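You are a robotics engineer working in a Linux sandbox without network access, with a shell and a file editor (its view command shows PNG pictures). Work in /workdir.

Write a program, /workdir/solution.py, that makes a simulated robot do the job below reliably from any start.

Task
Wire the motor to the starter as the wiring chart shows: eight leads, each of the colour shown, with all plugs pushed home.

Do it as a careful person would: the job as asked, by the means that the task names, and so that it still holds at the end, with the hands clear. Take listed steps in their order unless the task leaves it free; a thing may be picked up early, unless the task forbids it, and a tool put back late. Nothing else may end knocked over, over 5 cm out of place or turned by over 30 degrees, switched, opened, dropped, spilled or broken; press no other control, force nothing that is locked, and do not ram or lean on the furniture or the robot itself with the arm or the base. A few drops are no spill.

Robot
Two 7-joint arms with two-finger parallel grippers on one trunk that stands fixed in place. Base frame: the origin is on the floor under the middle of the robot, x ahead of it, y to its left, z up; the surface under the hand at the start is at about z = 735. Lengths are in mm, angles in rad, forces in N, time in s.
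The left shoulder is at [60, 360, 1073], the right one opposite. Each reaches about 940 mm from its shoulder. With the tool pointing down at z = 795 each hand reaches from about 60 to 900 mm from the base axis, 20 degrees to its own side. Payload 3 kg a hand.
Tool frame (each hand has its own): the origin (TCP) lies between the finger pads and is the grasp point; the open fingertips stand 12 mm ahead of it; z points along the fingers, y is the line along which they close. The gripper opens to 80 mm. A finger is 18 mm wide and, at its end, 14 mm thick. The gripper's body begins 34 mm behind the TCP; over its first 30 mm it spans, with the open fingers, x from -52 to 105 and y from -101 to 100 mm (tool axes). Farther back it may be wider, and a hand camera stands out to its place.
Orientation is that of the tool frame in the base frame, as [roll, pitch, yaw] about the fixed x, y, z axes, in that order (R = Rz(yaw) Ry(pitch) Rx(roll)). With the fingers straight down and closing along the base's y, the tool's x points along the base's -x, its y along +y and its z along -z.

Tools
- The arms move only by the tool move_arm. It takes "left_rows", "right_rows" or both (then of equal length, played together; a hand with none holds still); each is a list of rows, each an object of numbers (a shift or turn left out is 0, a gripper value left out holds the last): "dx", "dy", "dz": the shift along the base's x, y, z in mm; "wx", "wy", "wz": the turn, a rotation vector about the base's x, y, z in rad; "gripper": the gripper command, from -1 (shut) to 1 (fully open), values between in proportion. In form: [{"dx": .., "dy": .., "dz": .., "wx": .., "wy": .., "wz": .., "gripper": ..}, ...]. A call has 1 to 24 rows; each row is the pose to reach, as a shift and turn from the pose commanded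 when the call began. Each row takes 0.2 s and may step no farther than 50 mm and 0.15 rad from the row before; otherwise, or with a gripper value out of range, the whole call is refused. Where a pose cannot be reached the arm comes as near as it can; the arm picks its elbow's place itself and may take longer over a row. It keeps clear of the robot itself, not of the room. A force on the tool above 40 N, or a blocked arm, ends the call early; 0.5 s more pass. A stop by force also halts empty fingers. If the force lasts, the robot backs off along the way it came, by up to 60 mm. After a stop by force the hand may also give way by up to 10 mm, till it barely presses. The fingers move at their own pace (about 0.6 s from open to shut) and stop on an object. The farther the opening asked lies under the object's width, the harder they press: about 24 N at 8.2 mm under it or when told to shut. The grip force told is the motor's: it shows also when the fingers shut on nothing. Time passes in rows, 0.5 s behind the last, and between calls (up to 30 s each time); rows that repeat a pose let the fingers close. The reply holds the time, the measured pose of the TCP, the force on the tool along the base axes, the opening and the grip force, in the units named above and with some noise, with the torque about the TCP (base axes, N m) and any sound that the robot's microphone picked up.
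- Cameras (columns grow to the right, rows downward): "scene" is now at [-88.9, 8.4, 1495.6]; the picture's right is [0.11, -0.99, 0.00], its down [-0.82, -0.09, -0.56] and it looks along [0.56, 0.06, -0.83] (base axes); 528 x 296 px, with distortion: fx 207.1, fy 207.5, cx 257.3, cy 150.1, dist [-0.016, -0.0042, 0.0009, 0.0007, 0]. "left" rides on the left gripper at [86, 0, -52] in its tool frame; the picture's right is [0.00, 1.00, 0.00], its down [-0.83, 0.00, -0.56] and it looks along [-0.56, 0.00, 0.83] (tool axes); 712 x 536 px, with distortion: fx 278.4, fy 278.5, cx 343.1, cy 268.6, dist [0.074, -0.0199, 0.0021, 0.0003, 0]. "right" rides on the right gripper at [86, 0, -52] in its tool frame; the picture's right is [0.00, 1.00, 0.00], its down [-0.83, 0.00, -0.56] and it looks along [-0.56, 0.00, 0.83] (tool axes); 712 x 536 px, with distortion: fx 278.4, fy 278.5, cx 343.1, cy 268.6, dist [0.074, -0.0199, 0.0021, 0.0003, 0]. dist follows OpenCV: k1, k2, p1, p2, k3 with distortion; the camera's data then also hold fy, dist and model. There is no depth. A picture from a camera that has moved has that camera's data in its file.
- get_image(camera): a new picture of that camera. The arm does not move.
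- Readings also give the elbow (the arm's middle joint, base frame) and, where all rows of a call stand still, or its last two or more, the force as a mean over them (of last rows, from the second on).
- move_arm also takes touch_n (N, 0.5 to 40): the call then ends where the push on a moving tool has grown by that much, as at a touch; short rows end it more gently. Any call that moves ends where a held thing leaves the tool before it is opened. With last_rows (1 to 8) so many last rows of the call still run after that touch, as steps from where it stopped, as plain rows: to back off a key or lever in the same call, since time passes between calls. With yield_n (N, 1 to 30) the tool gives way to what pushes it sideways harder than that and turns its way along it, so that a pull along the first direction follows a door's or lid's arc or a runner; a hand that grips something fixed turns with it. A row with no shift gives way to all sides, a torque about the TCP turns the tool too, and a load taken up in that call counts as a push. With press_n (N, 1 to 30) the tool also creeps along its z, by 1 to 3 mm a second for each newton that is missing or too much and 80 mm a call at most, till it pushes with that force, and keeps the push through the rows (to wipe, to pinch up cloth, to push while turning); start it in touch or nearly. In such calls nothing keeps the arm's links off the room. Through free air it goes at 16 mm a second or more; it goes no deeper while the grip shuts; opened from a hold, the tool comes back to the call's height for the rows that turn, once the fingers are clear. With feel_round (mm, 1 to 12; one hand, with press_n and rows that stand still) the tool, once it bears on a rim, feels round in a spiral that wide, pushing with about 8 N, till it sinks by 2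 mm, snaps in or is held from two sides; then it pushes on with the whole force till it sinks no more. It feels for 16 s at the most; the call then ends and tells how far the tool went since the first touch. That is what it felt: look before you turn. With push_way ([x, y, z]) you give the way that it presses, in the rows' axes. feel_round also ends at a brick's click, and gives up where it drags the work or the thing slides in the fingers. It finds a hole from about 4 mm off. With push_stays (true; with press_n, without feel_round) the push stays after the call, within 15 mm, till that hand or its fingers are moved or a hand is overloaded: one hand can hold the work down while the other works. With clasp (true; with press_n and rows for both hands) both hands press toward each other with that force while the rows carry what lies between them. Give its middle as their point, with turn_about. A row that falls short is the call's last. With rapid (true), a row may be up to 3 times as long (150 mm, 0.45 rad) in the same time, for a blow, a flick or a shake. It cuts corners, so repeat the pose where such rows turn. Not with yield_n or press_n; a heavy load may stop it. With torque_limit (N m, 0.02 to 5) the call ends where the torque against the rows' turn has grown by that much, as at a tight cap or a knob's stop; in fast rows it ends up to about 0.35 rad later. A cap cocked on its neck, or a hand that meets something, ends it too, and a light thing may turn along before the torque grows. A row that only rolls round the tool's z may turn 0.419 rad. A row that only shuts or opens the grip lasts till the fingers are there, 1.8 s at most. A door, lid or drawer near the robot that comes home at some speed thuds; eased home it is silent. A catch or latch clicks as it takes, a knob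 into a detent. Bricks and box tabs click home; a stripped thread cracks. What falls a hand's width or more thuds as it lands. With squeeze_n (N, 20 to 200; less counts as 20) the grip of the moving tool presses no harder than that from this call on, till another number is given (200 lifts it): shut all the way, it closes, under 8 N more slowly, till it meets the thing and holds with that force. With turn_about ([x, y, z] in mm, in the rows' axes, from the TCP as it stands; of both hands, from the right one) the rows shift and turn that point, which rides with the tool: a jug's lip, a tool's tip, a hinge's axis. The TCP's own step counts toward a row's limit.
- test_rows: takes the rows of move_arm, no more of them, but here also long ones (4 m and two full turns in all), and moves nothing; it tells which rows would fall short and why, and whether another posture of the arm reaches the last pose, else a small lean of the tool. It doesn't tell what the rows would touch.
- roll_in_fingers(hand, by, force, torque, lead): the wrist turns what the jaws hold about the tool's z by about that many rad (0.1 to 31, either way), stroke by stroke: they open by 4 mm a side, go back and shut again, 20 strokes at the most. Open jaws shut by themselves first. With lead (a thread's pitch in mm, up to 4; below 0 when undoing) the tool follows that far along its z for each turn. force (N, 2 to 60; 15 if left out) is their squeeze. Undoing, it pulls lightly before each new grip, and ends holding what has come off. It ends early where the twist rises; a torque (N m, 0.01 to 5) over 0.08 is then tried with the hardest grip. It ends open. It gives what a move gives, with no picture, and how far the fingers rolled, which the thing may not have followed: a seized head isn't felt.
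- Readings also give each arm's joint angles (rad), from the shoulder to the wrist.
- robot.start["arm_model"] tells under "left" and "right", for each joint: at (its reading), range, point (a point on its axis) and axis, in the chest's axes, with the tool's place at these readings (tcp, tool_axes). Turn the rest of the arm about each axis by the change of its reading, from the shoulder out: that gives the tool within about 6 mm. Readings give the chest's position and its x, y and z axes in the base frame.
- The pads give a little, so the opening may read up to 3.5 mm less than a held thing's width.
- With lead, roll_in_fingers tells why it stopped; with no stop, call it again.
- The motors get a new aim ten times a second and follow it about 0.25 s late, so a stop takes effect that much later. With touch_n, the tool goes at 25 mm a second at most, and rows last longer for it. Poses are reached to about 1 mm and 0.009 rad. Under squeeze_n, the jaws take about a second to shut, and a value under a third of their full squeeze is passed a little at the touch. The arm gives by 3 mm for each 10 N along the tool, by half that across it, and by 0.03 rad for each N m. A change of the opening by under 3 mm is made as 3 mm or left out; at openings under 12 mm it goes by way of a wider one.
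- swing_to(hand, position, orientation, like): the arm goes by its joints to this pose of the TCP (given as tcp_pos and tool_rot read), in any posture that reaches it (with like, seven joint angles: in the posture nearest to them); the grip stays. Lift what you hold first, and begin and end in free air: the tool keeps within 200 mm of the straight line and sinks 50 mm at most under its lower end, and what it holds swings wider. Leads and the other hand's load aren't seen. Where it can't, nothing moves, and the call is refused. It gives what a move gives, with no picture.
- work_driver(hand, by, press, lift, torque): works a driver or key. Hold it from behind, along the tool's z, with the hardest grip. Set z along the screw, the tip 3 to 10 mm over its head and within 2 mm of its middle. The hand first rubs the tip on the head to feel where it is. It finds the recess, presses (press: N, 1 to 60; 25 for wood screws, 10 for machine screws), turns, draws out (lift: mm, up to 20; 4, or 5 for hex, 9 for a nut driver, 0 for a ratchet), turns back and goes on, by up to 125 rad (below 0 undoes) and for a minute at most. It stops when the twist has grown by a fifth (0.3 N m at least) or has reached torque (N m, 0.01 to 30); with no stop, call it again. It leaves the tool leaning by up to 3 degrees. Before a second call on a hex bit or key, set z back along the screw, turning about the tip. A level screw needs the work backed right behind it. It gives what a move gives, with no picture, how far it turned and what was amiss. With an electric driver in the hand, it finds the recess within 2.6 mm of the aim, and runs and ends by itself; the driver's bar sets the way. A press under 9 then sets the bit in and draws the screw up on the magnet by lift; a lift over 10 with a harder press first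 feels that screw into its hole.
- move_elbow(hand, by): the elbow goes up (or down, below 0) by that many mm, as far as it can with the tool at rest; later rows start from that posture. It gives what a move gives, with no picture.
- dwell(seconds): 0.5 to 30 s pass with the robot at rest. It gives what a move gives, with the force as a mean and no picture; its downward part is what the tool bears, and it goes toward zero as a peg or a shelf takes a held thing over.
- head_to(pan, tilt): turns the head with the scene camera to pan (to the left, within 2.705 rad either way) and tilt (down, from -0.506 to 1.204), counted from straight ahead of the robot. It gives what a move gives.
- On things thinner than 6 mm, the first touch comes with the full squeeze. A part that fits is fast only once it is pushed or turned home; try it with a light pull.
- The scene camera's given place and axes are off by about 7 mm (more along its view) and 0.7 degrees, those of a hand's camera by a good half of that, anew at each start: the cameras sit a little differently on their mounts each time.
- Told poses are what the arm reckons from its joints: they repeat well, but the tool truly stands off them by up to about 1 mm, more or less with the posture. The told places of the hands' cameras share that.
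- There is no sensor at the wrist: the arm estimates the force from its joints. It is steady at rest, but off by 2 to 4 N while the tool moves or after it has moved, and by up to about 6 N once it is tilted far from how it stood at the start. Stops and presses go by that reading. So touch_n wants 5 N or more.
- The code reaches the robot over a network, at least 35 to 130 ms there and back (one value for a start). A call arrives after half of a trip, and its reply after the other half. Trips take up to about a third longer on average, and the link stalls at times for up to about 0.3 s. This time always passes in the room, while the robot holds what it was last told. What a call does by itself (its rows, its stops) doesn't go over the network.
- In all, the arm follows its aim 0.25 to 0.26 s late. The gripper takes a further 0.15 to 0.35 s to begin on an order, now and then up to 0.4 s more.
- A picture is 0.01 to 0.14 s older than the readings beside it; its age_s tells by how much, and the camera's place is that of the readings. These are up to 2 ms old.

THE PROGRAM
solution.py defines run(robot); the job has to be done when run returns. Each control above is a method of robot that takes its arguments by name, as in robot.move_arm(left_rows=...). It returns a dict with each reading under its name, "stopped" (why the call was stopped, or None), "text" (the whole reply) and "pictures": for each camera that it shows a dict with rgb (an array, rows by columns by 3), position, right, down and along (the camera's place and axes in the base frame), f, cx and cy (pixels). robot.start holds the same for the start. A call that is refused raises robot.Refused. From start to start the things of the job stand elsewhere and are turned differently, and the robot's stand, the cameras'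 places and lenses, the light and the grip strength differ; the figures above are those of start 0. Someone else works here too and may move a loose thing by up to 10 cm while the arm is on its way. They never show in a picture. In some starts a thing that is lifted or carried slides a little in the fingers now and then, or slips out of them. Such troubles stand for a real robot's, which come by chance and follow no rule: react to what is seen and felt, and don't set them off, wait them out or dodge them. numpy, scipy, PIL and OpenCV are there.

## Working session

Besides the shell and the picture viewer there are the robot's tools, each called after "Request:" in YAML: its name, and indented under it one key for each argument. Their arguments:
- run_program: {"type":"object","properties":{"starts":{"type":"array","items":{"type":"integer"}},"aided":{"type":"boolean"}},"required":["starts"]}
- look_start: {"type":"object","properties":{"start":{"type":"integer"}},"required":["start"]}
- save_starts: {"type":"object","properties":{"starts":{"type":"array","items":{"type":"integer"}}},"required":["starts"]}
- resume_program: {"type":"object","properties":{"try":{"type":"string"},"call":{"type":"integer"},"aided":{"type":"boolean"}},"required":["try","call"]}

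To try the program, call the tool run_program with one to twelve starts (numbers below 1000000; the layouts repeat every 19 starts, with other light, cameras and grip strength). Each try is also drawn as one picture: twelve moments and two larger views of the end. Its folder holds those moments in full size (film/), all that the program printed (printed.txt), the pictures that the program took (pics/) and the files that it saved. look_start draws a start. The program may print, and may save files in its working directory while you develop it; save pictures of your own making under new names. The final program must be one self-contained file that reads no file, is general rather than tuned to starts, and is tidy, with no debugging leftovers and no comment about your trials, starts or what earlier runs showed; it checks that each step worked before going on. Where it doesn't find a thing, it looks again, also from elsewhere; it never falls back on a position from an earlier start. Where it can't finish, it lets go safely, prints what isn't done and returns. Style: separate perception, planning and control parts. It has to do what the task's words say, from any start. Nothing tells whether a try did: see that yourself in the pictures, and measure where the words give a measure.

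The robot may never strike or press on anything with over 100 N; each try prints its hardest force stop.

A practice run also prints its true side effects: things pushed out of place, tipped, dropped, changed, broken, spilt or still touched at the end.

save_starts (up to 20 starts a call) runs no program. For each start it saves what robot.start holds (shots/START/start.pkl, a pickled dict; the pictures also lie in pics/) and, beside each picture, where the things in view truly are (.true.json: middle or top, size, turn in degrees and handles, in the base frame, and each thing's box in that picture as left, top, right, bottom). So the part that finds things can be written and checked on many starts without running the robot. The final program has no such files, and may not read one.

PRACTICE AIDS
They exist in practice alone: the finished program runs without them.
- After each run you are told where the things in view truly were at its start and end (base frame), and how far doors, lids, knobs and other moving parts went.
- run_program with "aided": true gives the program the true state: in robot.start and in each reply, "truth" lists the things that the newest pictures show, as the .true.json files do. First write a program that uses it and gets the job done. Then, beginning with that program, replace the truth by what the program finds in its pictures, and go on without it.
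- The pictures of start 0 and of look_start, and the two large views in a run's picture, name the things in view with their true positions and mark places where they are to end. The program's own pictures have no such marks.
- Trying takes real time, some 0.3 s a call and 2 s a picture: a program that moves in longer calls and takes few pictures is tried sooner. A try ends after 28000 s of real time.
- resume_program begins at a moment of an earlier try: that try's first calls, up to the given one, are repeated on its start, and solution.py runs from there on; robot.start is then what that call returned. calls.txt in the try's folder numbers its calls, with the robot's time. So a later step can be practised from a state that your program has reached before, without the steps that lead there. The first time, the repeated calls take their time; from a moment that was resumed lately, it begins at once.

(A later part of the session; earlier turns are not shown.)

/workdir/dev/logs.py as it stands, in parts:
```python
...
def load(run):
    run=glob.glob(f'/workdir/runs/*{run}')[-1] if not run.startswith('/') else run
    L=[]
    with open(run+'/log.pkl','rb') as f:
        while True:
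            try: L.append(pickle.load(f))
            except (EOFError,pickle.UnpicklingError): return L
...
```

```bash
cd /workdir && cat src/50_arm.py src/60_skills.py
```

```text
# ----------------------------------------------------------------------------- control: the arms

class Arm:
    """One arm, moved in the bench frame."""

    def __init__(self, rig, name):
        self.rig, self.name = rig, name
        self.side = 1 if name == "left" else -1
        self.calibration = Calibration()

    def reading(self, key):
        return self.rig.readings[f"{self.name}_{key}"]

    @property
    def position(self):
        return self.calibration.to_bench(self.reading("tcp_pos"))

    @property
    def axes(self):
        fingers_down = Rotation.from_euler("xyz", [np.pi, 0, np.pi])
        return self.calibration.turn.inv() * Rotation.from_euler("xyz", self.reading("tool_rot")) * fingers_down.inv()

    @property
    def gap(self):
        return self.reading("finger_gap")

    @property
    def force(self):
        return self.calibration.turn.apply(self.reading("ft_force"), inverse=True)

    @property
    def reach(self):
        return Reach(self.side, self.calibration.to_bench([60.0, self.side * 360.0, 1073.0]))

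    def picture(self):
        reply = self.rig.robot.get_image(camera=self.name)
        keep(self, reply)  #DEV
        return reply["pictures"][self.name]

    def view(self):
        return View(self.picture(), self.calibration)

    def rows(self, waypoints, opening=None, step=40.0, sway=1):
        """Rows that lead through the (position, axes) waypoints; None keeps what was before.

        Each row is the mean of sway successive ones: a load that swings with that period stays calm.
        """
        start, start_axes = self.position, self.axes
        here, here_axes = start, start_axes
        path = [np.zeros(6)] * (sway - 1)
        for there, there_axes in waypoints:
            there = here if there is None else np.asarray(there, float)
            there_axes = here_axes if there_axes is None else there_axes
            turn = (there_axes * here_axes.inv()).as_rotvec()
            count = int(np.ceil(max(np.linalg.norm(there - here) / step, np.linalg.norm(turn) / 0.13, 1)))
            for part in np.arange(1, count + 1) / count:
                shift = here + part * (there - here) - start
                turned = Rotation.from_rotvec(part * turn) * here_axes * start_axes.inv()
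                path.append(self.calibration.turn.apply([shift, turned.as_rotvec()]).ravel())
            here, here_axes = there, there_axes
        path += path[-1:] * (sway - 1)
        gripper = {} if opening is None else {"gripper": float(np.clip(opening / 40 - 1, -1, 1))}
        return [dict(zip(("dx", "dy", "dz", "wx", "wy", "wz"), np.mean(path[k:k + sway], axis=0).tolist()), **gripper)
                for k in range(len(path) - sway + 1)]

    def follow(self, waypoints, opening=None, step=40.0, sway=1, rest=0, **options):
        """Moves through the waypoints; tells whether nothing stopped the hand."""
        rows = self.rows(waypoints, opening, step, sway)
        return self.rig.play({self.name: rows + rows[-1:] * rest}, **options)

    def is_at(self, position, axes, slack):
        return (np.linalg.norm(self.position - position) < slack
                and (axes is None or (self.axes * axes.inv()).magnitude() < slack / 130))

    def move(self, position=None, axes=None, **options):
        return self.follow([(position, axes)], **options)

    def settle(self, position, axes, tolerance):
        """Takes out what is left of the error after a move to this pose."""
        for _ in range(3):
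            if np.linalg.norm(self.position - position) > tolerance:
                self.move(position, axes, step=20.0)

    def set_fingers(self, opening):
        return self.move(opening=opening, rest=2)

    def rise(self, height):
        return self.move(np.append(self.position[:2], max(height, self.position[2])))

    def withdraw(self):
        """Takes the hand up and out to its own side."""
        rest = np.array([self.reach.shoulder[0] + 320, self.side * 540.0, 325.0])
        if np.linalg.norm(self.position - rest) > 30:
            self.rise(130)
            self.move(rest, hand_axes())
# ----------------------------------------------------------------------------- control: handling leads

ROCKING = np.radians([0, 0, 0, 0, 2, 2, 0, -4, -2, -2, 0, 4])       # a turn about the pin's tip for each push
SAG = 0.6                                                           # how far the hand sinks as it moves forward


class Mishap(Exception):
    """A step did not work; the table has to be looked at anew."""


class Hand(Arm):
    """An arm that takes, lays and plugs in; held is the plug between its fingers, in the hand's frame."""
    held = None

    def go(self, waypoints, slack=8.0, **options):
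        """Moves through the waypoints and checks that the hand has arrived with what it held."""
        unhindered = self.follow(waypoints, **options)
        if self.held and self.gap < 7:
            colour, self.held = self.held.colour, None
            raise Mishap(f"a {colour} plug left the fingers")
        if not (unhindered and self.is_at(*waypoints[-1], slack)):
            raise Mishap(f"the {self.name} hand did not get where it was sent")

    def in_hand(self, plug):
        back = self.axes.inv()
        return plug.moved(back, -back.apply(self.position))

    @property
    def held_plug(self):
        return self.held.moved(self.axes, self.position)

    def come_down(self, grip, height, opening, entries=(0.0,)):
        """Brings the open fingers round a grip's place, with their tips at this height.

        They come down at the first of the entries, as shifts from the place, where nothing is under them.
        """
        place = np.append(grip.place[:2], height + FINGER_LENGTH)
        for entry in entries:
            above = place + entry + 20 * Z
            self.go([(above, grip.axes)], opening=opening, step=25)
            self.settle(above, grip.axes, 0.8)
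            self.move(place + entry, grip.axes, step=6, touch_n=8)
            note("down", entry, self.position - place)  #DEV
            if self.position[2] - FINGER_LENGTH < max(grip.place[2] - 1.0, height + 1.0):
                if np.any(entry):
                    self.move(place, grip.axes, step=5, touch_n=10)
                return
            self.move(above, grip.axes)
        raise Mishap("something is in the fingers' way")

    def shut_on(self, plug):
        self.set_fingers(0)
        note("shut", self.gap, self.reading("gripper_force"))  #DEV
        if not 9 < self.gap < 12.7:
            raise Mishap(f"the fingers missed a {plug.colour} plug")
        held = self.in_hand(plug)
        self.held = replace(held, middle=np.array([np.hypot(*held.middle[:2]), 0, held.middle[2]]), yaw=0.0)

    def let_go(self, opening):
        self.held = None
        self.set_fingers(opening)
        self.move(self.position + 30 * Z, step=12)
        self.rise(115)

    # loose leads

    def look_closely(self, plug, grip, top):
        """Measures a loose plug from two sides; gives it with a map of its surroundings."""
        views = []
        for across in (30, -30):
            above = np.append(laid_out(np.array([-15.0, across]), plug.middle, grip.yaw), 75)
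            self.go([(self.reach.within(above), hand_axes(grip.yaw))], slack=50, opening=30)
            views.append(self.view())
        x, y, _ = plug.middle
        table = TableMap(views, (x - 70, x + 70), (y - 70, y + 70))
        found = [p for p in find_plugs(table, top, plug.colour, 3)
                 if np.linalg.norm(p.middle - plug.middle) < 15 and abs(wrap(p.yaw - plug.yaw)) < 0.6]
        if not found:
            raise Mishap(f"a {plug.colour} plug is no longer where it was")
        return fit_lying_plug(views, found[0]), table

    def take(self, plug, grip, top):
        """Grips a loose plug by its body; the fingertips stay above cables that lie beside it."""
        plug, table = self.look_closely(plug, grip, top)
        grip = plan_grip(plug, self.reach)
        if grip is None:
            raise Mishap(f"a {plug.colour} plug lies out of the hand's reach")
        note("close", show(plug), "crowd", crowding(table, grip), "back", np.linalg.norm(grip.place - plug.middle), "lean", grip.lean)  #DEV
        tips = 4.8 if crowding(table, grip) > 0.02 else 1.5 + 5 * grip.lean
        opening = 20 + 22 * abs(wrap(grip.yaw - plug.yaw))
        self.come_down(grip, max(tips, grip.place[2] - 4.5), opening, (0.0, clearest_entry(table, plug, grip)))
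        self.shut_on(plug)

    def take_cable(self, grip):
        """Pinches a cable off the table."""
        self.go([(grip.place + 90 * Z, grip.axes)], opening=20)
        self.come_down(grip, 0.3, 20)
        self.set_fingers(0)
        note("shut on cable", self.gap, self.position)  #DEV

    def lay(self, far_end, route):
        """Lifts the whole lead off the table and lets it down again along the route."""
        above = self.reach.within(np.array([np.clip(far_end[0] + 60, -160, -40), far_end[1], HANG_HEIGHT]))
        self.go([(self.position + 30 * Z, None)], step=15)
        self.go([(above, hand_axes())], slack=90, step=30, sway=3)
        self.go([self.reach.pose_at(route[0])], slack=90, step=42, sway=6)
        self.go([self.reach.pose_at(point) for point in route[1:]], slack=30, step=26)

    def lift(self):
        self.go([(self.position + 30 * Z, None), (np.append(self.position[:2], 105), None)], step=15)

    def put_down(self):
        """Sets what is held on the table under the hand and lets go."""
        self.move(np.append(self.position[:2], 14.5), step=8, touch_n=8)
        self.let_go(24)

    # plugs and sockets

    def look_at(self, box, position, axes, **options):
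        """A picture of a box from about this pose, by which the box has been found anew."""
        for across in (0, 25, -25):
            self.go([(position + across * Y, axes)], step=25, rest=1, **options)
            view = self.view()
            if box.follow(view):
                note("box", box.sockets[0], box.pose[:2], np.degrees(box.yaw))  #DEV
                return view
        raise Mishap("a terminal box is not where it was")

    def aim(self, box, socket):
        """Measures the held plug above its socket; gives the hand's pose with the pin just before the hole."""
        view = self.look_at(box, *holding_pose(self.held, box.place(SOCKETS[socket]) + 70 * Z, box.yaw))
        note("held", show(self.held), "| firm", show(self.in_hand(fit_held_plug(view, self.held_plug))))  #DEV
        self.held = self.in_hand(fit_held_plug(view, self.held_plug))
        if self.held.pitch > MOST_NOD + 0.07 or self.held.middle[0] < -6:
            raise Mishap(f"a {self.held.colour} plug has slid too far in the fingers")
        return holding_pose(self.held, box.place(SOCKETS[socket] - 5 * X) + SAG * Z, box.yaw)

    def depth_in(self, box, socket):
        return (self.held_plug.at(PIN_TIP) - box.place(SOCKETS[socket])) @ heading(box.yaw)

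    def find_hole(self, box, socket):
        """Sets the pin into the socket, feeling round for it if need be; tells whether it went in."""
        way, before = heading(box.yaw), self.position  #DEV
        way = heading(box.yaw)
        self.move(self.position + 10.5 * way, step=3.5, touch_n=8)
        note("probe", self.depth_in(box, socket), self.force, self.position - before)  #DEV
        if self.depth_in(box, socket) < 3.5:
            self.move(rest=2, press_n=10, feel_round=6, push_way=self.calibration.turn.apply(way).tolist())
            note("feel", self.depth_in(box, socket), self.position - before)  #DEV
        return self.depth_in(box, socket) > 3.5

    def push_home(self, box, socket):
        """Pushes until the plug snaps in, rocking one that binds; the box may yield a little meanwhile."""
        way = heading(box.yaw)
        self.move(self.position + (HOME_DEPTH + 4 - self.depth_in(box, socket)) * way, step=3, touch_n=24)
        note("push", self.depth_in(box, socket), self.force, self.rig.sounds)  #DEV
        for angle in ROCKING:
            if "snap" in self.rig.sounds or self.depth_in(box, socket) > HOME_DEPTH + 11:
                break
            tip, turn = self.held_plug.at(PIN_TIP), Rotation.from_rotvec(angle * np.cross(Z, way))
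            stroke = np.clip((24 + self.force @ way) / 3, 0, 3)
            self.move(tip + turn.apply(self.position - tip) + stroke * way, turn * self.axes, touch_n=24)
            note("push", self.depth_in(box, socket), self.force, self.rig.sounds, np.degrees(angle))  #DEV
        return "snap" in self.rig.sounds

    def plug_in(self, box, socket):
        """Plugs in the held plug and lets go of it once it has snapped in."""
        for _ in range(2):
            position, axes = self.aim(box, socket)
            self.go([(position + 45 * Z, axes), (position, axes)], step=15)
            self.settle(position, axes, 0.6)
            self.rig.sounds = ""
            if self.find_hole(box, socket) and self.push_home(box, socket):
                self.let_go(16)
                return
            position = position - 6 * heading(box.yaw)
            self.move(position, axes, step=5)
            self.go([(position + 45 * Z, axes)], step=15)
        raise Mishap(f"a {self.held.colour} plug does not go into its socket")

    def inspect(self, box, socket, colour):
        """The plug in a socket and how far it stands out from home, or None if none is seen there."""
        for across in (0, 18):
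            view = self.look_at(box, box.place(SOCKETS[socket]) + [-35, across, 81], hand_axes(), opening=40)
            plug = fit_seated_plug(view, colour, box, socket)
            out = (box.place(SOCKETS[socket]) - plug.at(BODY_FRONT)) @ heading(box.yaw)
            note("seated", socket, show(plug), "out", out)  #DEV
            if plug.score > (0.65 if colour == "white" else 0.45):
                return plug, out
        return None

    def unplug(self, box, socket, colour):
        """Grips a seated plug between its neighbours and pulls it out; tells whether there was one."""
        seen = self.inspect(box, socket, colour)
        if seen:
            plug, _ = seen
            self.come_down(Grip(plug.at(-3), plug.yaw), SOCKET_HEIGHT - 4.5, 16)
            self.shut_on(plug)
            self.move(self.position - 28 * heading(box.yaw), step=4)
        return bool(seen)
```

```bash
cd /workdir && cat src/70_rig.py src/80_job.py; cat dev/shim.py; cat dev/build.py
```

```text
class Rig:
    """The robot with its latest readings and the sounds that it has heard."""

    def __init__(self, robot):
        self.robot = robot
        self.readings = robot.start
        self.sounds = ""
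        self.left, self.right = Hand(self, "left"), Hand(self, "right")
        self.arms = (self.left, self.right)

    def play(self, rows_of, **options):
        """Plays rows for one or both hands, in as many calls as it takes."""
        length = max(map(len, rows_of.values()))
        rows_of = {name: rows + rows[-1:] * (length - len(rows)) for name, rows in rows_of.items()}
        for first in range(0, length, 24):
            call = {f"{name}_rows": [rebased(row, rows[first - 1]) if first else row
                                     for row in rows[first:first + 24]] for name, rows in rows_of.items()}
            self.readings = self.robot.move_arm(**call, **options)
            self.sounds += " ".join(line for line in self.readings["text"].splitlines() if line.startswith("heard"))
            note("move", list(call), [np.round(a.position, 1) for a in self.arms if a.name in rows_of], (self.readings["stopped"] or "")[:90], self.readings["text"].count("heard") and self.sounds[-30:], options, self.readings["time_s"])  #DEV
            if self.readings["stopped"]:
                return False
        return True


def rebased(row, origin):
    """The row as a shift and turn from an earlier row."""
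    turn, earlier = (Rotation.from_rotvec([r["wx"], r["wy"], r["wz"]]) for r in (row, origin))
    shift = {key: row[key] - origin[key] for key in ("dx", "dy", "dz")}
    return {**row, **shift, **dict(zip(("wx", "wy", "wz"), map(float, (turn * earlier.inv()).as_rotvec())))}


# ----------------------------------------------------------------------------- the job

SEARCH_POSES = ((1, 100.0), (-1, 0.0), (1, 300.0), (-1, -250.0))        # side of the hand, y in the base frame
CALIBRATION_POSES = ((-170, 110, 150, 0, 10, 0), (-100, 110, 60, 0, 0, 0), (-130, 160, 90, -25, 0, 0),
                     (-130, 80, 90, 25, 0, 0), (-110, 110, 140, 0, -20, 0), (-140, 110, 130, 0, 0, 18),
                     (-140, 110, 130, 0, 0, -18), (-35, 127, 115, 0, 0, 0))   # x, y, z, yaw, pitch, roll
MOST_STEPS = 70


class Job:
    def __init__(self, robot):
        self.rig = Rig(robot)
        self.boxes = {}
        self.planner = None
        self.home = set()
        self.steps = 0

    def call(self, side):
        """Sends the other hand out of the way and gives this one."""
        hand, other = self.rig.arms[::side]
        other.withdraw()
        return hand

    def box_of(self, socket):
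        return self.boxes[int(np.sign(SOCKET_Y[socket]))]

    # getting to know the bench

    def find_bench(self):
        for side, y in SEARCH_POSES:
            hand = self.call(side)
            hand.move([380, y, 215], hand_axes(pitch=np.radians(25)), opening=80)
            row = find_socket_row(hand.view())
            if row is not None:
                return Calibration(bench=row + [0, 0, TABLE_HEIGHT, 0])
        raise Mishap("the sockets were not found")

    def calibrate_hand(self, side, guess):
        """Calibrates a hand's camera on the sockets and notes the labels of the box on its side."""
        hand = self.call(side)
        hand.calibration = guess
        for shift in (0, 25):
            pictures = []
            for x, y, z, *angles in CALIBRATION_POSES:
                hand.move([x, side * (y - shift), z], hand_axes(*np.radians(angles)), opening=80)
                pictures.append(hand.picture())
            fitted = calibrate(pictures, guess)
            note("cal", hand.name, fitted and (fitted.mount[:3], np.degrees(fitted.mount[3:]), fitted.bench[:3], np.degrees(fitted.bench[3])))  #DEV
            if fitted:
                fitted.gains = white_balance(View(pictures[0], fitted))
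                hand.calibration = fitted
                self.boxes[side] = Box(np.flatnonzero(side * SOCKET_Y > 0), View(pictures[-1], fitted))
                return Calibration(bench=fitted.bench)
        raise Mishap(f"the {hand.name} camera could not be calibrated")

    def read_wires(self):
        for side, x, z in ((1, -60, 345), (-1, -60, 345), (1, -100, 355), (-1, -30, 335)):
            hand = self.call(side)
            hand.move([x, 0, z], hand_axes(pitch=np.radians(45)), opening=80)
            wires = read_chart(hand.view(), self.boxes[1], self.boxes[-1])
            hand.move([-130, side * 150, 300], hand_axes())
            note("chart", wires and [(w.colour, w.motor, w.starter) for w in wires])  #DEV
            if wires:
                return wires
        raise Mishap("the chart could not be read")

    def overview(self, shift=0.0):
        """Pictures of the whole table, each hand looking at its own half."""
        views = []
        for y in (420.0, 150.0):
            poses = {hand: hand.reach.within(np.array([-190.0, hand.side * y + shift, 245.0])) for hand in self.rig.arms}
            self.rig.play({hand.name: hand.rows([(pose, hand_axes())], opening=80) for hand, pose in poses.items()})
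            views += [hand.view() for hand in self.rig.arms]
        return views

    def set_up(self):
        self.calibrate_hand(-1, self.calibrate_hand(1, self.find_bench()))
        wires = self.read_wires()
        self.planner = Planner(wires, [hand.reach for hand in self.rig.arms], find_table_top(self.overview()))

    # wiring

    def choose_step(self):
        """Looks the table over, from elsewhere again if need be, until a step is found."""
        planner = self.planner
        for shift in (0.0, 60.0, -60.0):
            table = TableMap(self.overview(shift), (-400, 0), (-660, 660))
            leads = [lead for colour in COLOURS for lead in find_leads(table, planner.top, colour, *planner.sockets_for(colour))]
            note("SURVEY", sorted(planner.plugged), [(l.colour, len(l.plugs), l.covered) for l in leads])  #DEV
            if step := planner.next_step(table, leads, last_resort=shift < 0):
                note("STEP", step.side, show(step.plug) if step.plug else step.grip, "->", step.socket, step.route[-1:] , "cost", step.cost)  #DEV
                return step
        raise Mishap("no lead that is still needed was found within reach")

    def check(self, hand, socket):
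        """Notes whether a socket's plug is home; tells whether it has a plug at all."""
        seen = hand.inspect(self.box_of(socket), socket, self.planner.colours[socket])
        if seen and seen[1] < HOME_TOLERANCE:
            self.home.add(socket)
        return bool(seen)

    def pick_up(self, hand, step):
        if step.plug is None:
            hand.take_cable(step.grip)
        elif step.plug.socket is None:
            hand.take(step.plug, step.grip, self.planner.top)
        else:
            socket = step.plug.socket
            pulled = hand.unplug(self.box_of(socket), socket, step.plug.colour)
            self.planner.plugged.discard(socket)
            self.home.discard(socket)
            if not pulled:
                raise Mishap(f"a {step.plug.colour} plug has come out of its socket")

    def carry_out(self, hand, step):
        self.pick_up(hand, step)
        if step.route:
            hand.lay(step.far_end, step.route)
        else:
            hand.lift()
        if step.socket is None:
            hand.put_down()
            return
        hand.plug_in(self.box_of(step.socket), step.socket)
        self.planner.plugged.add(step.socket)
        self.check(hand, step.socket)

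    def recover(self, hand, step):
        """Frees the hand after a mishap: a whole lead is laid aside, a second plug is put back."""
        if hand.held:
            hand.rise(105)
            with suppress(Mishap):
                if step.route:
                    hand.lay(hand.position - 120 * X, parking_route(hand.side * 450.0, hand.side))
                else:
                    hand.go([(step.grip.place + 100 * Z, step.grip.axes)], step=20)
            hand.put_down()
        else:
            hand.let_go(max(hand.gap, 16))

    def attempt(self, step):
        hand = self.call(step.side)
        try:
            self.carry_out(hand, step)
        except Mishap as mishap:
            print(f"Trying again: {mishap}.")
            note("MISHAP", mishap)  #DEV
            self.planner.failures.append(step)
            self.recover(hand, step)

    def wire_up(self):
        """Takes step after step until every socket has a plug."""
        while len(self.planner.plugged) < len(SOCKETS):
            self.steps += 1
            if self.steps > MOST_STEPS:
                raise Mishap("too many steps have failed")
            self.attempt(self.choose_step())

    def check_all(self):
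        """Looks at every plug once more and seats anew those that stand out."""
        self.home.clear()
        for socket in sorted(self.planner.plugged):
            try:
                if not self.check(self.call(self.planner.nearest_side(socket)), socket):
                    self.planner.plugged.discard(socket)
                elif socket not in self.home:
                    self.attempt(self.planner.reseating_step(socket))
            except Mishap as mishap:
                print(f"Socket {socket + 1} from the left could not be checked: {mishap}.")

    def run(self):
        try:
            self.set_up()
            for _ in range(3):
                self.wire_up()
                self.check_all()
                if len(self.home) == len(SOCKETS):
                    break
        except (Mishap, self.rig.robot.Refused) as trouble:
            print(f"Giving up: {trouble}.")
        for hand in self.rig.arms:
            if hand.held:
                hand.put_down()
            hand.withdraw()
        missing = [socket + 1 for socket in range(len(SOCKETS)) if socket not in self.home]
        print(f"Not done: no plug is home in sockets {missing}, counted from the left." if missing
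              else "All eight leads are wired as the chart shows, with all plugs home.")


def run(robot):
    Job(robot).run()
import pickle, os
np.set_printoptions(precision=1, suppress=True, linewidth=200)
_count = [0]
def note(*a):
    with open('dev.txt', 'a') as f:
        print(*[('%.2f' % x if isinstance(x, (float, np.floating)) else x) for x in a], file=f)
def keep(arm, reply):
    c = arm.calibration
    with open('log.pkl', 'ab') as f:
        pickle.dump(dict(arm=arm.name, pic=reply['pictures'][arm.name], cal=(c.mount, c.bench, c.gains), truth=reply.get('truth'),
                         pos=arm.position, axes=arm.axes.as_rotvec(), gap=arm.gap), f)
    note('PIC', _count[0], arm.name, 't', arm.rig.readings['time_s']); _count[0] += 1
def show(p):
    return '%s %s y%.0f p%.1f s%.2f' % (p.colour, np.round(p.middle, 1), np.degrees(p.yaw), np.degrees(p.pitch), p.score)
def spy(arm, tag):
    if tag == 'miss':
        arm.picture()
    else:
        r = arm.rig.robot.get_image(camera='scene')
        t = r.get('truth') or []
        note('SPY', tag, arm.position, [(np.round(arm.calibration.to_bench(p['centre'])), p['yaw'] - 90, p['tilt']) for p in t if p['name'].endswith('plug') and p['centre'][2] > 750])
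import sys,glob,re
final='--final' in sys.argv; extra=[a for a in sys.argv[1:] if not a.startswith('--')]
parts=[open(f).read().rstrip('\n') for f in sorted(glob.glob('/workdir/src/*.py'))]
src='\n\n\n'.join(parts)+'\n'
clean=''.join(l for l in src.splitlines(True) if '#DEV' not in l)
open('/workdir/dev/sol.py','w').write(clean)
out=clean if final else src+'\n\n'+'\n\n'.join(open(f).read() for f in ['/workdir/dev/shim.py']+extra)
open('/workdir/solution.py','w').write(out)
compile(out,'solution.py','exec')
```

```bash
cd /workdir && ls; ls shots | head -30; ls shots/11 shots/11/pics; python3 - <<'E'
import json,glob
for s in (11,10):
    for f in sorted(glob.glob(f'shots/{s}/pics/*scene*.true.json')+glob.glob(f'shots/{s}/*scene*.true.json')):
        d=json.load(open(f))
        things=d if isinstance(d,list) else d.get('things',d)
        for t in things:
            if not ('plug' in t['name'] or 'lead' in t['name']): print(s,{k:v for k,v in t.items() if k!='box'})
E
cat tmp/an8.py
```

```text
dev
pics
runs
shots
solution.py
src
start0
tmp
0
1
10
11
12
13
14
15
16
17
18
2
3
4
5
6
7
8
9
shots/11:
pics
start.pkl

shots/11/pics:
000_left.json
000_left.png
000_left.true.json
000_right.json
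000_right.png
000_right.true.json
000_scene.json
000_scene.png
000_scene.true.json
import sys,pickle; sys.path.insert(0,'dev')
from sol import *
np.set_printoptions(precision=2,suppress=True,linewidth=180)
L=[]
with open('runs/021_start11/log.pkl','rb') as f:
    try:
        while True: L.append(pickle.load(f))
    except EOFError: pass
guess=Calibration(*L[1]['cal']); pictures=[r['pic'] for r in L[1:9]]
spread = np.array([6.0, 6, 6, 0.015, 0.015, 0.015]); fitted=guess
for reach in (13,8,4):
    seen=[]
    for picture in pictures:
        view = View(picture, fitted)
        rings = {s: ring for s in range(16) if (ring := measure_ring(view, s, reach)) is not None}
        if rings: seen.append((picture, list(rings), view.project(np.array(list(rings.values())))))
    print([len(s[1]) for s in seen])
    def misfit(p):
        trial = Calibration(p[:6], p[6:])
        errors = [(View(picture, trial).project(SOCKETS[sockets]) - pixels).ravel() for picture, sockets, pixels in seen]
        return np.concatenate(errors + [0.3 * p[:6] / spread, [0.1 * (p[8] - TABLE_HEIGHT)]])
    result = least_squares(misfit, np.append(fitted.mount, fitted.bench), loss="soft_l1", f_scale=0.4, x_scale=np.append(spread, [5, 5, 5, 0.01]))
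    fitted = Calibration(result.x[:6], result.x[6:], guess.gains); print(result.x,np.mean(np.abs(result.fun[:-7])<1))
for picture, sockets, pixels in seen: print(sockets,(View(picture, fitted).project(SOCKETS[sockets]) - pixels).T.round(1))
```

```bash
cd /workdir && python3 - <<'E'
import json,glob
for s in (11,10):
    d=json.load(open(f'shots/{s}/pics/000_scene.true.json'))
    things=d if isinstance(d,list) else d.get('things',d)
    print(s,len(things))
    for t in things[:40]:
        print('  ',{k:v for k,v in t.items() if k not in('box',)})
E
ls runs | tail -15; ls runs/021_start11
```

```text
11 16
   {'name': 'red patch lead', 'centre': [489.0, 383.0, 738.0], 'corners': [[421.0, 391.0, 737.0], [550.0, 309.0, 741.0], [584.0, 372.0, 741.0], [445.0, 435.0, 737.0]], 'top_z': 741.0}
   {'name': 'red plug', 'centre': [607.0, 360.0, 741.0], 'size': [12.0, 12.0, 53.0], 'yaw': 61.0, 'tilt': 90, 'foot_top_z': [735.0, 747.0]}
   {'name': 'red plug', 'centre': [572.0, 297.0, 741.0], 'size': [12.0, 12.0, 53.0], 'yaw': 61.0, 'tilt': 90, 'foot_top_z': [735.0, 747.0]}
   {'name': 'yellow patch lead', 'centre': [435.0, -319.0, 737.0], 'corners': [[364.0, -330.0, 736.0], [516.0, -369.0, 741.0], [528.0, -298.0, 741.0], [377.0, -285.0, 736.0]], 'top_z': 741.0}
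   {'name': 'yellow plug', 'centre': [553.0, -303.0, 741.0], 'size': [12.0, 12.0, 53.0], 'yaw': 81.0, 'tilt': 90, 'foot_top_z': [735.0, 747.0]}
   {'name': 'yellow plug', 'centre': [541.0, -373.0, 741.0], 'size': [12.0, 12.0, 53.0], 'yaw': 81.0, 'tilt': 90, 'foot_top_z': [735.0, 747.0]}
   {'name': 'blue patch lead', 'centre': [490.0, 246.0, 738.0], 'corners': [[423.0, 234.0, 737.0], [565.0, 188.0, 741.0], [584.0, 257.0, 741.0], [439.0, 289.0, 737.0]], 'top_z': 741.0}
   {'name': 'blue plug', 'centre': [609.0, 251.0, 741.0], 'size': [12.0, 12.0, 53.0], 'yaw': 75.0, 'tilt': 90, 'foot_top_z': [735.0, 747.0]}
   {'name': 'blue plug', 'centre': [590.0, 181.0, 741.0], 'size': [12.0, 12.0, 53.0], 'yaw': 75.0, 'tilt': 90, 'foot_top_z': [735.0, 747.0]}
   {'name': 'yellow patch lead', 'centre': [484.0, 111.0, 738.0], 'corners': [[415.0, 93.0, 737.0], [570.0, 70.0, 741.0], [574.0, 142.0, 741.0], [422.0, 139.0, 737.0]], 'top_z': 741.0}
   {'name': 'yellow plug', 'centre': [600.0, 141.0, 741.0], 'size': [12.0, 12.0, 53.0], 'yaw': 87.0, 'tilt': 90, 'foot_top_z': [735.0, 747.0]}
   {'name': 'yellow plug', 'centre': [596.0, 69.0, 741.0], 'size': [12.0, 12.0, 53.0], 'yaw': 87.0, 'tilt': 90, 'foot_top_z': [735.0, 747.0]}
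   {'name': 'blue patch lead', 'centre': [410.0, -66.0, 737.0], 'corners': [[341.0, -84.0, 733.0], [493.0, -105.0, 741.0], [503.0, -41.0, 741.0], [350.0, -36.0, 738.0]], 'top_z': 741.0}
   {'name': 'blue plug', 'centre': [528.0, -41.0, 741.0], 'size': [12.0, 12.0, 53.0], 'yaw': 91.0, 'tilt': 90, 'foot_top_z': [734.0, 748.0]}
   {'name': 'blue plug', 'centre': [518.0, -108.0, 741.0], 'size': [12.0, 12.0, 53.0], 'yaw': 83.0, 'tilt': 90, 'foot_top_z': [734.0, 748.0]}
   {'name': 'red patch lead', 'centre': [503.0, -223.0, 738.0], 'corners': [[437.0, -243.0, 737.0], [588.0, -266.0, 741.0], [594.0, -194.0, 741.0], [442.0, -192.0, 737.0]], 'top_z': 741.0}
10 16
   {'name': 'red patch lead', 'centre': [356.0, 400.0, 738.0], 'corners': [[287.0, 408.0, 737.0], [411.0, 318.0, 742.0], [458.0, 401.0, 741.0], [313.0, 452.0, 737.0]], 'top_z': 742.0}
   {'name': 'red plug', 'centre': [482.0, 393.0, 741.0], 'size': [12.0, 12.0, 53.0], 'yaw': 71.0, 'tilt': 90, 'foot_top_z': [735.0, 747.0]}
   {'name': 'red plug', 'centre': [433.0, 305.0, 741.0], 'size': [12.0, 12.0, 53.0], 'yaw': 58.0, 'tilt': 88, 'foot_top_z': [735.0, 748.0]}
   {'name': 'yellow patch lead', 'centre': [334.0, -214.0, 737.0], 'corners': [[263.0, -208.0, 735.0], [402.0, -281.0, 741.0], [429.0, -214.0, 741.0], [285.0, -167.0, 736.0]], 'top_z': 741.0}
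   {'name': 'yellow plug', 'centre': [453.0, -224.0, 741.0], 'size': [12.0, 12.0, 53.0], 'yaw': 68.0, 'tilt': 90, 'foot_top_z': [735.0, 747.0]}
   {'name': 'yellow plug', 'centre': [425.0, -290.0, 741.0], 'size': [12.0, 12.0, 53.0], 'yaw': 68.0, 'tilt': 90, 'foot_top_z': [735.0, 747.0]}
   {'name': 'blue patch lead', 'centre': [413.0, 310.0, 738.0], 'corners': [[353.0, 337.0, 737.0], [349.0, 284.0, 737.0], [502.0, 275.0, 741.0], [502.0, 347.0, 741.0]], 'top_z': 741.0}
   {'name': 'blue plug', 'centre': [527.0, 347.0, 741.0], 'size': [12.0, 12.0, 53.0], 'yaw': 91.0, 'tilt': 90, 'foot_top_z': [735.0, 747.0]}
   {'name': 'blue plug', 'centre': [527.0, 275.0, 741.0], 'size': [12.0, 12.0, 53.0], 'yaw': 90.0, 'tilt': 90, 'foot_top_z': [735.0, 747.0]}
   {'name': 'yellow patch lead', 'centre': [382.0, 195.0, 738.0], 'corners': [[318.0, 216.0, 737.0], [316.0, 169.0, 737.0], [473.0, 164.0, 741.0], [469.0, 236.0, 741.0]], 'top_z': 741.0}
   {'name': 'yellow plug', 'centre': [494.0, 237.0, 741.0], 'size': [12.0, 12.0, 53.0], 'yaw': 93.0, 'tilt': 90, 'foot_top_z': [735.0, 747.0]}
   {'name': 'yellow plug', 'centre': [498.0, 165.0, 741.0], 'size': [12.0, 12.0, 53.0], 'yaw': 93.0, 'tilt': 90, 'foot_top_z': [735.0, 747.0]}
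   {'name': 'blue patch lead', 'centre': [346.0, -68.0, 738.0], 'corners': [[281.0, -67.0, 737.0], [302.0, -120.0, 737.0], [440.0, -63.0, 742.0], [411.0, 3.0, 741.0]], 'top_z': 743.0}
   {'name': 'blue plug', 'centre': [435.0, 14.0, 741.0], 'size': [12.0, 12.0, 53.0], 'yaw': 115.0, 'tilt': 90, 'foot_top_z': [735.0, 747.0]}
   {'name': 'blue plug', 'centre': [463.0, -52.0, 741.0], 'size': [12.0, 12.0, 53.0], 'yaw': 117.0, 'tilt': 88, 'foot_top_z': [734.0, 749.0]}
   {'name': 'red patch lead', 'centre': [397.0, -115.0, 738.0], 'corners': [[326.0, -126.0, 741.0], [478.0, -164.0, 741.0], [491.0, -93.0, 741.0], [338.0, -80.0, 738.0]], 'top_z': 741.0}
018_start10
019_start10
020_start0
021_start10
021_start11
021_start12
021_start13
021_start14
021_start15
021_start16
021_start17
021_start18
021_start2
021_start7
021_start8
calls.txt
dev.txt
film
film.png
log.pkl
pics
printed.txt
solution.py
```

```bash
cd /workdir && grep -l "no longer where\|terminal box is not" runs/*/printed.txt | head -20; grep -h "Trying again\|Giving up" runs/021_*/printed.txt | sort | uniq -c; cat runs/021_start11/printed.txt; cat runs/021_start11/calls.txt | head -12; ls runs/021_start11/pics | head -30
```

```text
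runs/013_start3/printed.txt
runs/015_start1/printed.txt
runs/015_start7/printed.txt
      1 Giving up: the left camera could not be calibrated.
      1 Trying again: a green plug left the fingers.
      1 Trying again: a red plug left the fingers.
      6 Trying again: a white plug does not go into its socket.
      4 Trying again: a white plug has slid too far in the fingers.
      1 Trying again: a white plug left the fingers.
      1 Trying again: a yellow plug has slid too far in the fingers.
      1 Trying again: something is in the fingers' way.
      1 Trying again: the fingers missed a red plug.
      1 Trying again: the fingers missed a yellow plug.
      1 Trying again: the right hand did not get where it was sent.
Giving up: the left camera could not be calibrated.
Not done: no plug is home in sockets [1, 2, 3, 4, 5, 6, 7, 8, 9, 10, 11, 12, 13, 14, 15, 16], counted from the left.
1 0.8 s move_arm
2 3.7 s move_arm
3 5.9 s move_arm
4 6.0 s get_image
5 8.5 s move_arm
6 8.6 s get_image
7 9.8 s move_arm
8 9.9 s get_image
9 11.4 s move_arm
10 11.5 s get_image
11 13.6 s move_arm
12 13.7 s get_image
000_left.json
000_left.png
000_right.json
000_right.png
000_scene.json
000_scene.png
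005_left.json
005_left.png
007_left.json
007_left.png
009_left.json
009_left.png
012_left.json
012_left.png
014_left.json
014_left.png
016_left.json
016_left.png
019_left.json
019_left.png
021_left.json
021_left.png
023_left.json
023_left.png
026_left.json
026_left.png
028_left.json
028_left.png
030_left.json
030_left.png
```

View /workdir/shots/11/pics/000_right.png

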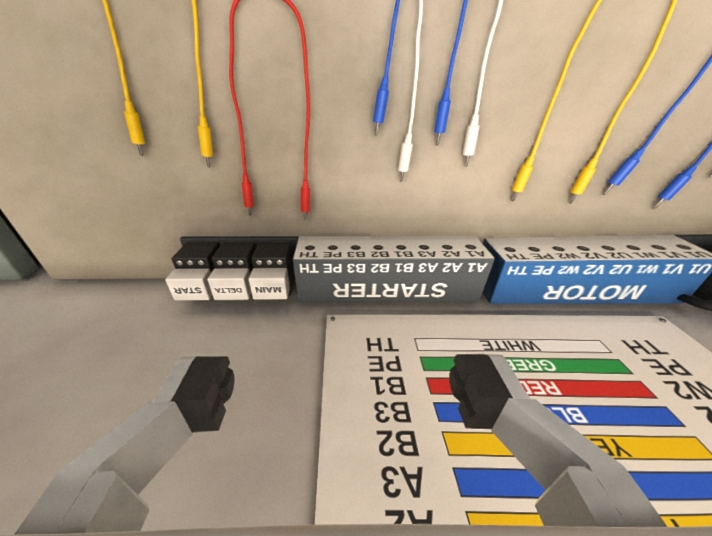

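```bash
cd /workdir && python3 - <<'E'
from PIL import Image
import glob
fs=['runs/021_start11/pics/000_right.png','runs/021_start11/pics/005_left.png','runs/021_start11/pics/007_left.png','runs/021_start11/pics/009_left.png']
W=Image.new('RGB',(1424,1072))
for i,f in enumerate(fs): W.paste(Image.open(f).rotate(180),((i%2)*712,(i//2)*536))
W.save('tmp/s0.png')
E
grep -B3 -A1 "no longer where\|terminal box is not" runs/013_start3/dev.txt runs/015_start1/dev.txt runs/015_start7/dev.txt | cut -c1-220 | head -30
```

```text
runs/013_start3/dev.txt-PIC 26 right t 104.10
runs/013_start3/dev.txt-move ['right_rows'] [array([-226. , -425.7,  228.8])]   {} 105.10
runs/013_start3/dev.txt-PIC 27 right t 105.10
runs/013_start3/dev.txt:MISHAP the white plug is no longer where it was
runs/013_start3/dev.txt-move ['right_rows'] [array([-226.1, -425.6,  228.8])]   {} 106.40
--
runs/013_start3/dev.txt-PIC 44 right t 176.70
runs/013_start3/dev.txt-move ['right_rows'] [array([-223.9, -415.9,  226.9])]   {} 177.70
runs/013_start3/dev.txt-PIC 45 right t 177.70
runs/013_start3/dev.txt:MISHAP the yellow plug is no longer where it was
runs/013_start3/dev.txt-move ['right_rows'] [array([-223.9, -415.9,  226.9])]   {} 179.00
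--
runs/013_start3/dev.txt-PIC 198 left t 907.90
runs/013_start3/dev.txt-move ['left_rows'] [array([-236.7,  346.8,  237. ])]   {} 909.60
runs/013_start3/dev.txt-PIC 199 left t 909.60
runs/013_start3/dev.txt:MISHAP the white plug is no longer where it was
runs/013_start3/dev.txt-move ['left_rows'] [array([-236.6,  346.7,  237. ])]   {} 911.00
--
runs/013_start3/dev.txt-PIC 204 left t 921.10
runs/013_start3/dev.txt-move ['left_rows'] [array([-236.8,  346.3,  237.5])]   {} 922.10
runs/013_start3/dev.txt-PIC 205 left t 922.10
runs/013_start3/dev.txt:MISHAP the white plug is no longer where it was
runs/013_start3/dev.txt-move ['left_rows'] [array([-236.8,  346.5,  237.4])]   {} 923.40
--
runs/015_start1/dev.txt-PIC 157 left t 861.60
runs/015_start1/dev.txt-move ['left_rows'] [array([-143.1,   27.3,   74.9])]  0 {} 862.60
runs/015_start1/dev.txt-PIC 158 left t 862.60
runs/015_start1/dev.txt:MISHAP a yellow plug is no longer where it was
runs/015_start1/dev.txt-move ['left_rows'] [array([-143.2,   27.4,   74.9])]  0 {} 863.90
--
```

View /workdir/tmp/s0.png

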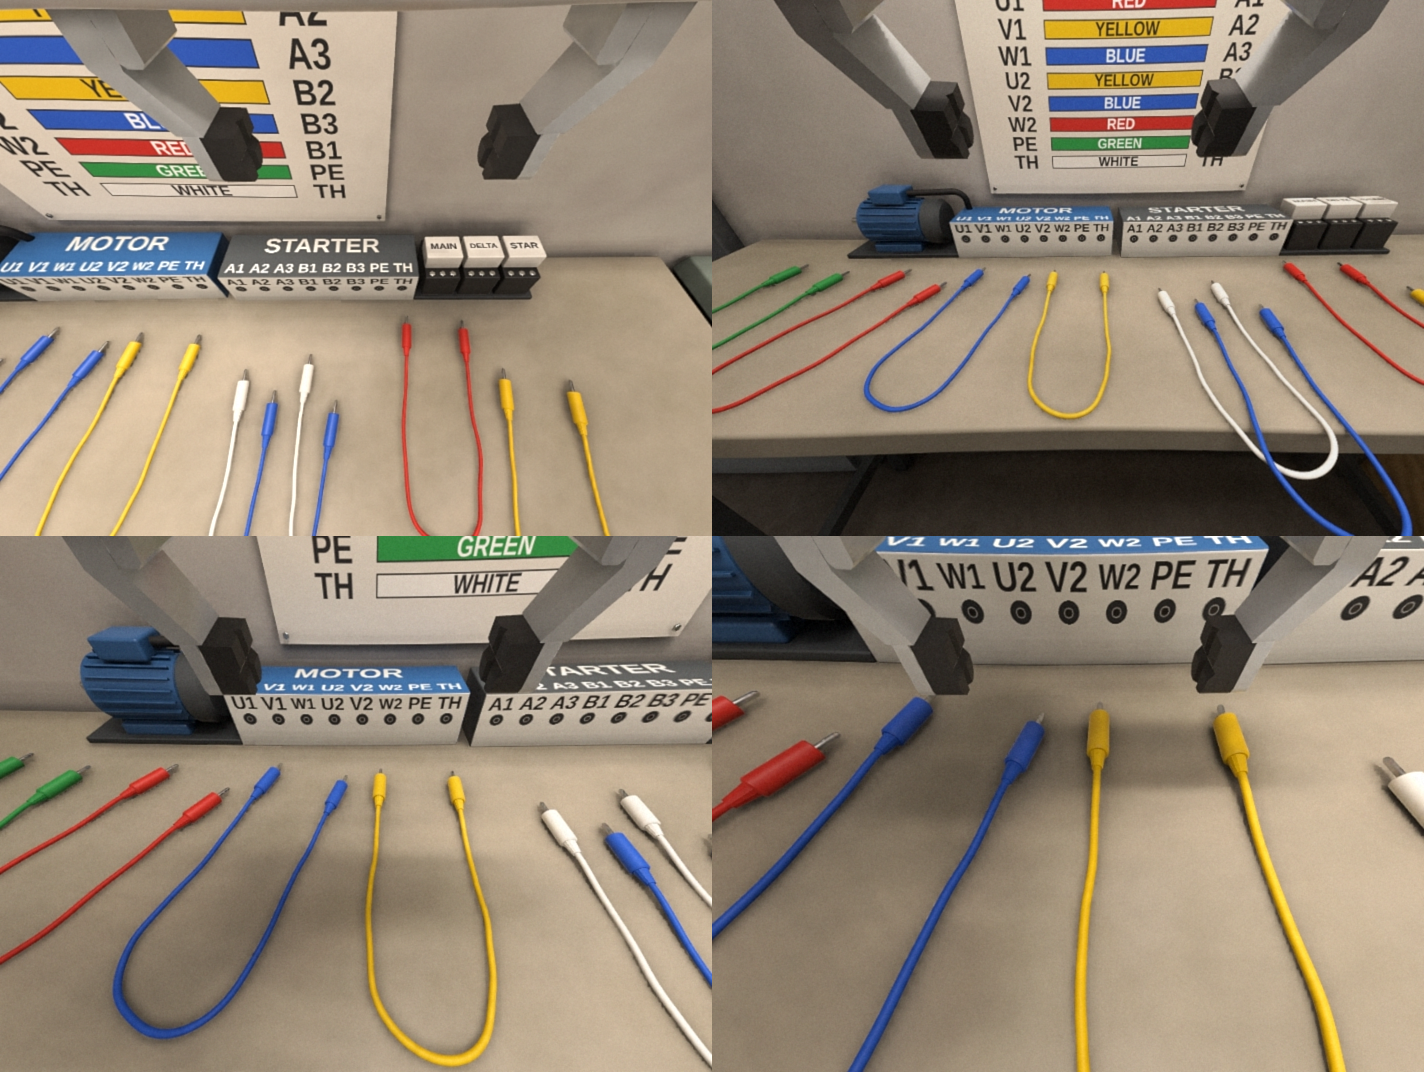

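```bash
cd /workdir && cat > tmp/b1.py <<'E'
import re,glob,sys,numpy as np
for d in sorted(glob.glob('runs/0[12]*_start*')):
    try: L=open(d+'/dev.txt').read().splitlines()
    except: continue
    last={}; t=0; out=[]; mx={}
    for i,l in enumerate(L):
        if l.startswith('PIC'): t=float(l.split()[-1])
        m=re.match(r'box (\d+) \[(.*)\] (\S+)',l)
        if m:
            p=np.array([*map(float,m[2].split()),float(m[3])]); b=m[1]
            q=last.get(b,np.zeros(3))
            if np.abs(p[:2]-q[:2]).max()>2.5 or abs(p[2]-q[2])>1.0: out.append((t,b,(p-q).round(1).tolist()))
            last[b]=p
    if last: print(d[5:],{k:v.round(1).tolist() for k,v in last.items()},out[:4])
E
python3 tmp/b1.py
```

```text
015_start0 {'0': [0.5, -0.5, 0.3], '8': [0.6, 0.5, -0.7]} []
015_start1 {'8': [1.2, 0.9, -0.8], '0': [4.2, -1.9, 1.9]} [(1083.0, '0', [3.5, -1.2, 1.4])]
015_start10 {'0': [2.6, -1.9, 1.7], '8': [1.5, 0.8, -1.0]} [(788.3, '0', [1.9, -1.4, 1.2])]
015_start12 {'0': [0.8, -0.3, 0.3], '8': [-0.0, -0.2, -0.3]} []
015_start2 {'0': [1.4, -0.2, 0.7], '8': [0.5, 0.5, -0.3]} []
015_start3 {'0': [0.1, -0.4, 0.1], '8': [0.2, 0.1, -0.2]} []
015_start4 {'8': [0.7, 0.6, -0.4], '0': [1.1, 0.1, 0.4]} []
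015_start5 {'8': [4.8, 1.1, -1.4], '0': [2.0, -0.9, 0.8]} [(712.2, '8', [3.2, 0.0, -1.0])]
015_start6 {'0': [0.1, -0.7, 0.2], '8': [-0.2, 0.4, -0.2]} []
015_start7 {'0': [1.2, -0.2, 0.3], '8': [0.3, -0.3, -0.4]} []
015_start8 {'0': [0.4, -0.3, 0.2], '8': [1.4, 0.5, -0.8]} []
015_start9 {'0': [0.3, -0.7, 0.3], '8': [0.8, 0.9, -0.3]} []
021_start10 {'0': [1.3, -0.6, 0.6], '8': [0.6, 0.8, -0.2]} []
021_start12 {'8': [0.8, 0.7, -0.6], '0': [1.1, 0.2, 0.5]} []
021_start13 {'0': [0.6, -0.8, 0.6], '8': [1.5, 0.6, -0.8]} []
021_start14 {'0': [1.0, -0.6, 0.9], '8': [3.7, 1.6, -1.9]} [(514.5, '8', [3.5, 1.7, -1.9])]
021_start15 {'0': [1.1, -0.6, 0.5], '8': [1.7, 0.8, -1.2]} []
021_start16 {'0': [1.1, 0.2, 0.3], '8': [0.9, -0.5, 0.1]} []
021_start17 {'0': [0.8, -2.2, 1.1], '8': [1.9, 1.2, -0.7]} [(922.6, '8', [-2.9, -0.4, -0.0]), (1043.1, '8', [2.7, -0.1, -0.2])]
021_start18 {'8': [1.5, 1.4, -0.8], '0': [1.4, 0.7, 0.7]} []
021_start2 {'0': [1.6, 0.3, 0.6], '8': [4.2, -0.3, 0.5]} [(874.8, '8', [1.3, -1.4, 1.6])]
021_start7 {'0': [1.5, 0.4, 0.5], '8': [1.4, 1.1, -0.8]} []
021_start8 {'0': [1.5, 0.2, 0.5], '8': [1.3, 0.7, -0.7]} []
```

```bash
cd /workdir && cat > tmp/b2.py <<'E'
import pickle,glob,sys,json,numpy as np
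for d in sorted(glob.glob('runs/021_start*')):
    s=int(d.split('start')[1])
    T0=[]
    for c in ('scene','left','right'):
        T0+=json.load(open(f'shots/{s}/pics/000_{c}.true.json')) if isinstance(json.load(open(f'shots/{s}/pics/000_{c}.true.json')),list) else json.load(open(f'shots/{s}/pics/000_{c}.true.json'))['things']
    names=set(t['name'] for t in T0)
    L=[]
    with open(d+'/log.pkl','rb') as f:
        try:
            while len(L)<28: L.append(pickle.load(f))
        except EOFError: pass
    res={}
    for k,r in enumerate(L):
        for t in r['truth'] or []:
            if t['name'].endswith('lead'): continue
            c=[np.linalg.norm(np.array(u['centre'])-t['centre']) for u in T0 if u['name']==t['name']]
            key=(t['name'],tuple(np.round(np.array(t['centre'])/6)*6))
            if (not c or min(c)>4) and key not in res: res[key]=(k,round(min(c)) if c else None)
    print(s,[n for n in names if 'plug' not in n and 'lead' not in n]); print('    ',[(k[0],[int(x) for x in k[1]],v) for k,v in res.items()][:14])
E
python3 tmp/b2.py 2>&1 | cut -c1-900
```

```text
10 []
     [('red plug', [516, -96, 744], (17, 410)), ('red plug', [504, -168, 744], (17, 478)), ('white plug', [522, 126, 744], (17, None))]
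11 []
     [('red plug', [618, -198, 744], (15, 496))]
12 []
     [('red plug', [648, -150, 744], (10, 487)), ('red plug', [648, -222, 744], (10, 558)), ('white plug', [666, 162, 744], (17, None)), ('white plug', [660, 90, 744], (17, None)), ('six-lead motor', [756, 300, 786], (17, None)), ('star-delta starter', [756, -120, 774], (17, None))]
13 []
     [('red plug', [576, -108, 744], (10, 505)), ('red plug', [564, -174, 744], (17, 576)), ('white plug', [612, 198, 744], (17, None)), ('white plug', [600, 126, 744], (17, None)), ('six-lead motor', [708, 348, 786], (17, None))]
14 []
     []
15 []
     [('red plug', [534, -216, 744], (2, 513)), ('red plug', [510, -282, 744], (9, 581)), ('white plug', [528, 24, 744], (17, None)), ('six-lead motor', [708, 252, 786], (17, None)), ('star-delta starter', [708, -168, 774], (17, None))]
16 []
     [('red plug', [492, -180, 744], (17, 530)), ('white plug', [552, 156, 744], (17, None)), ('white plug', [534, 84, 744], (17, None))]
17 []
     []
18 []
     [('red plug', [588, -144, 744], (12, 444)), ('red plug', [564, -210, 744], (17, 513))]
2 []
     [('red plug', [492, -258, 744], (10, 492)), ('red plug', [492, -330, 744], (16, 564)), ('white plug', [480, 36, 744], (17, None)), ('white plug', [504, -30, 744], (17, None)), ('six-lead motor', [606, 204, 786], (17, None)), ('star-delta starter', [606, -216, 774], (17, None))]
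7 []
     []
8 []
     [('red plug', [564, -36, 744], (9, 351)), ('red plug', [564, -108, 744], (10, 423)), ('white plug', [624, 114, 744], (17, None)), ('white plug', [624, 42, 744], (17, None)), ('six-lead motor', [708, 348, 786], (17, None))]
```

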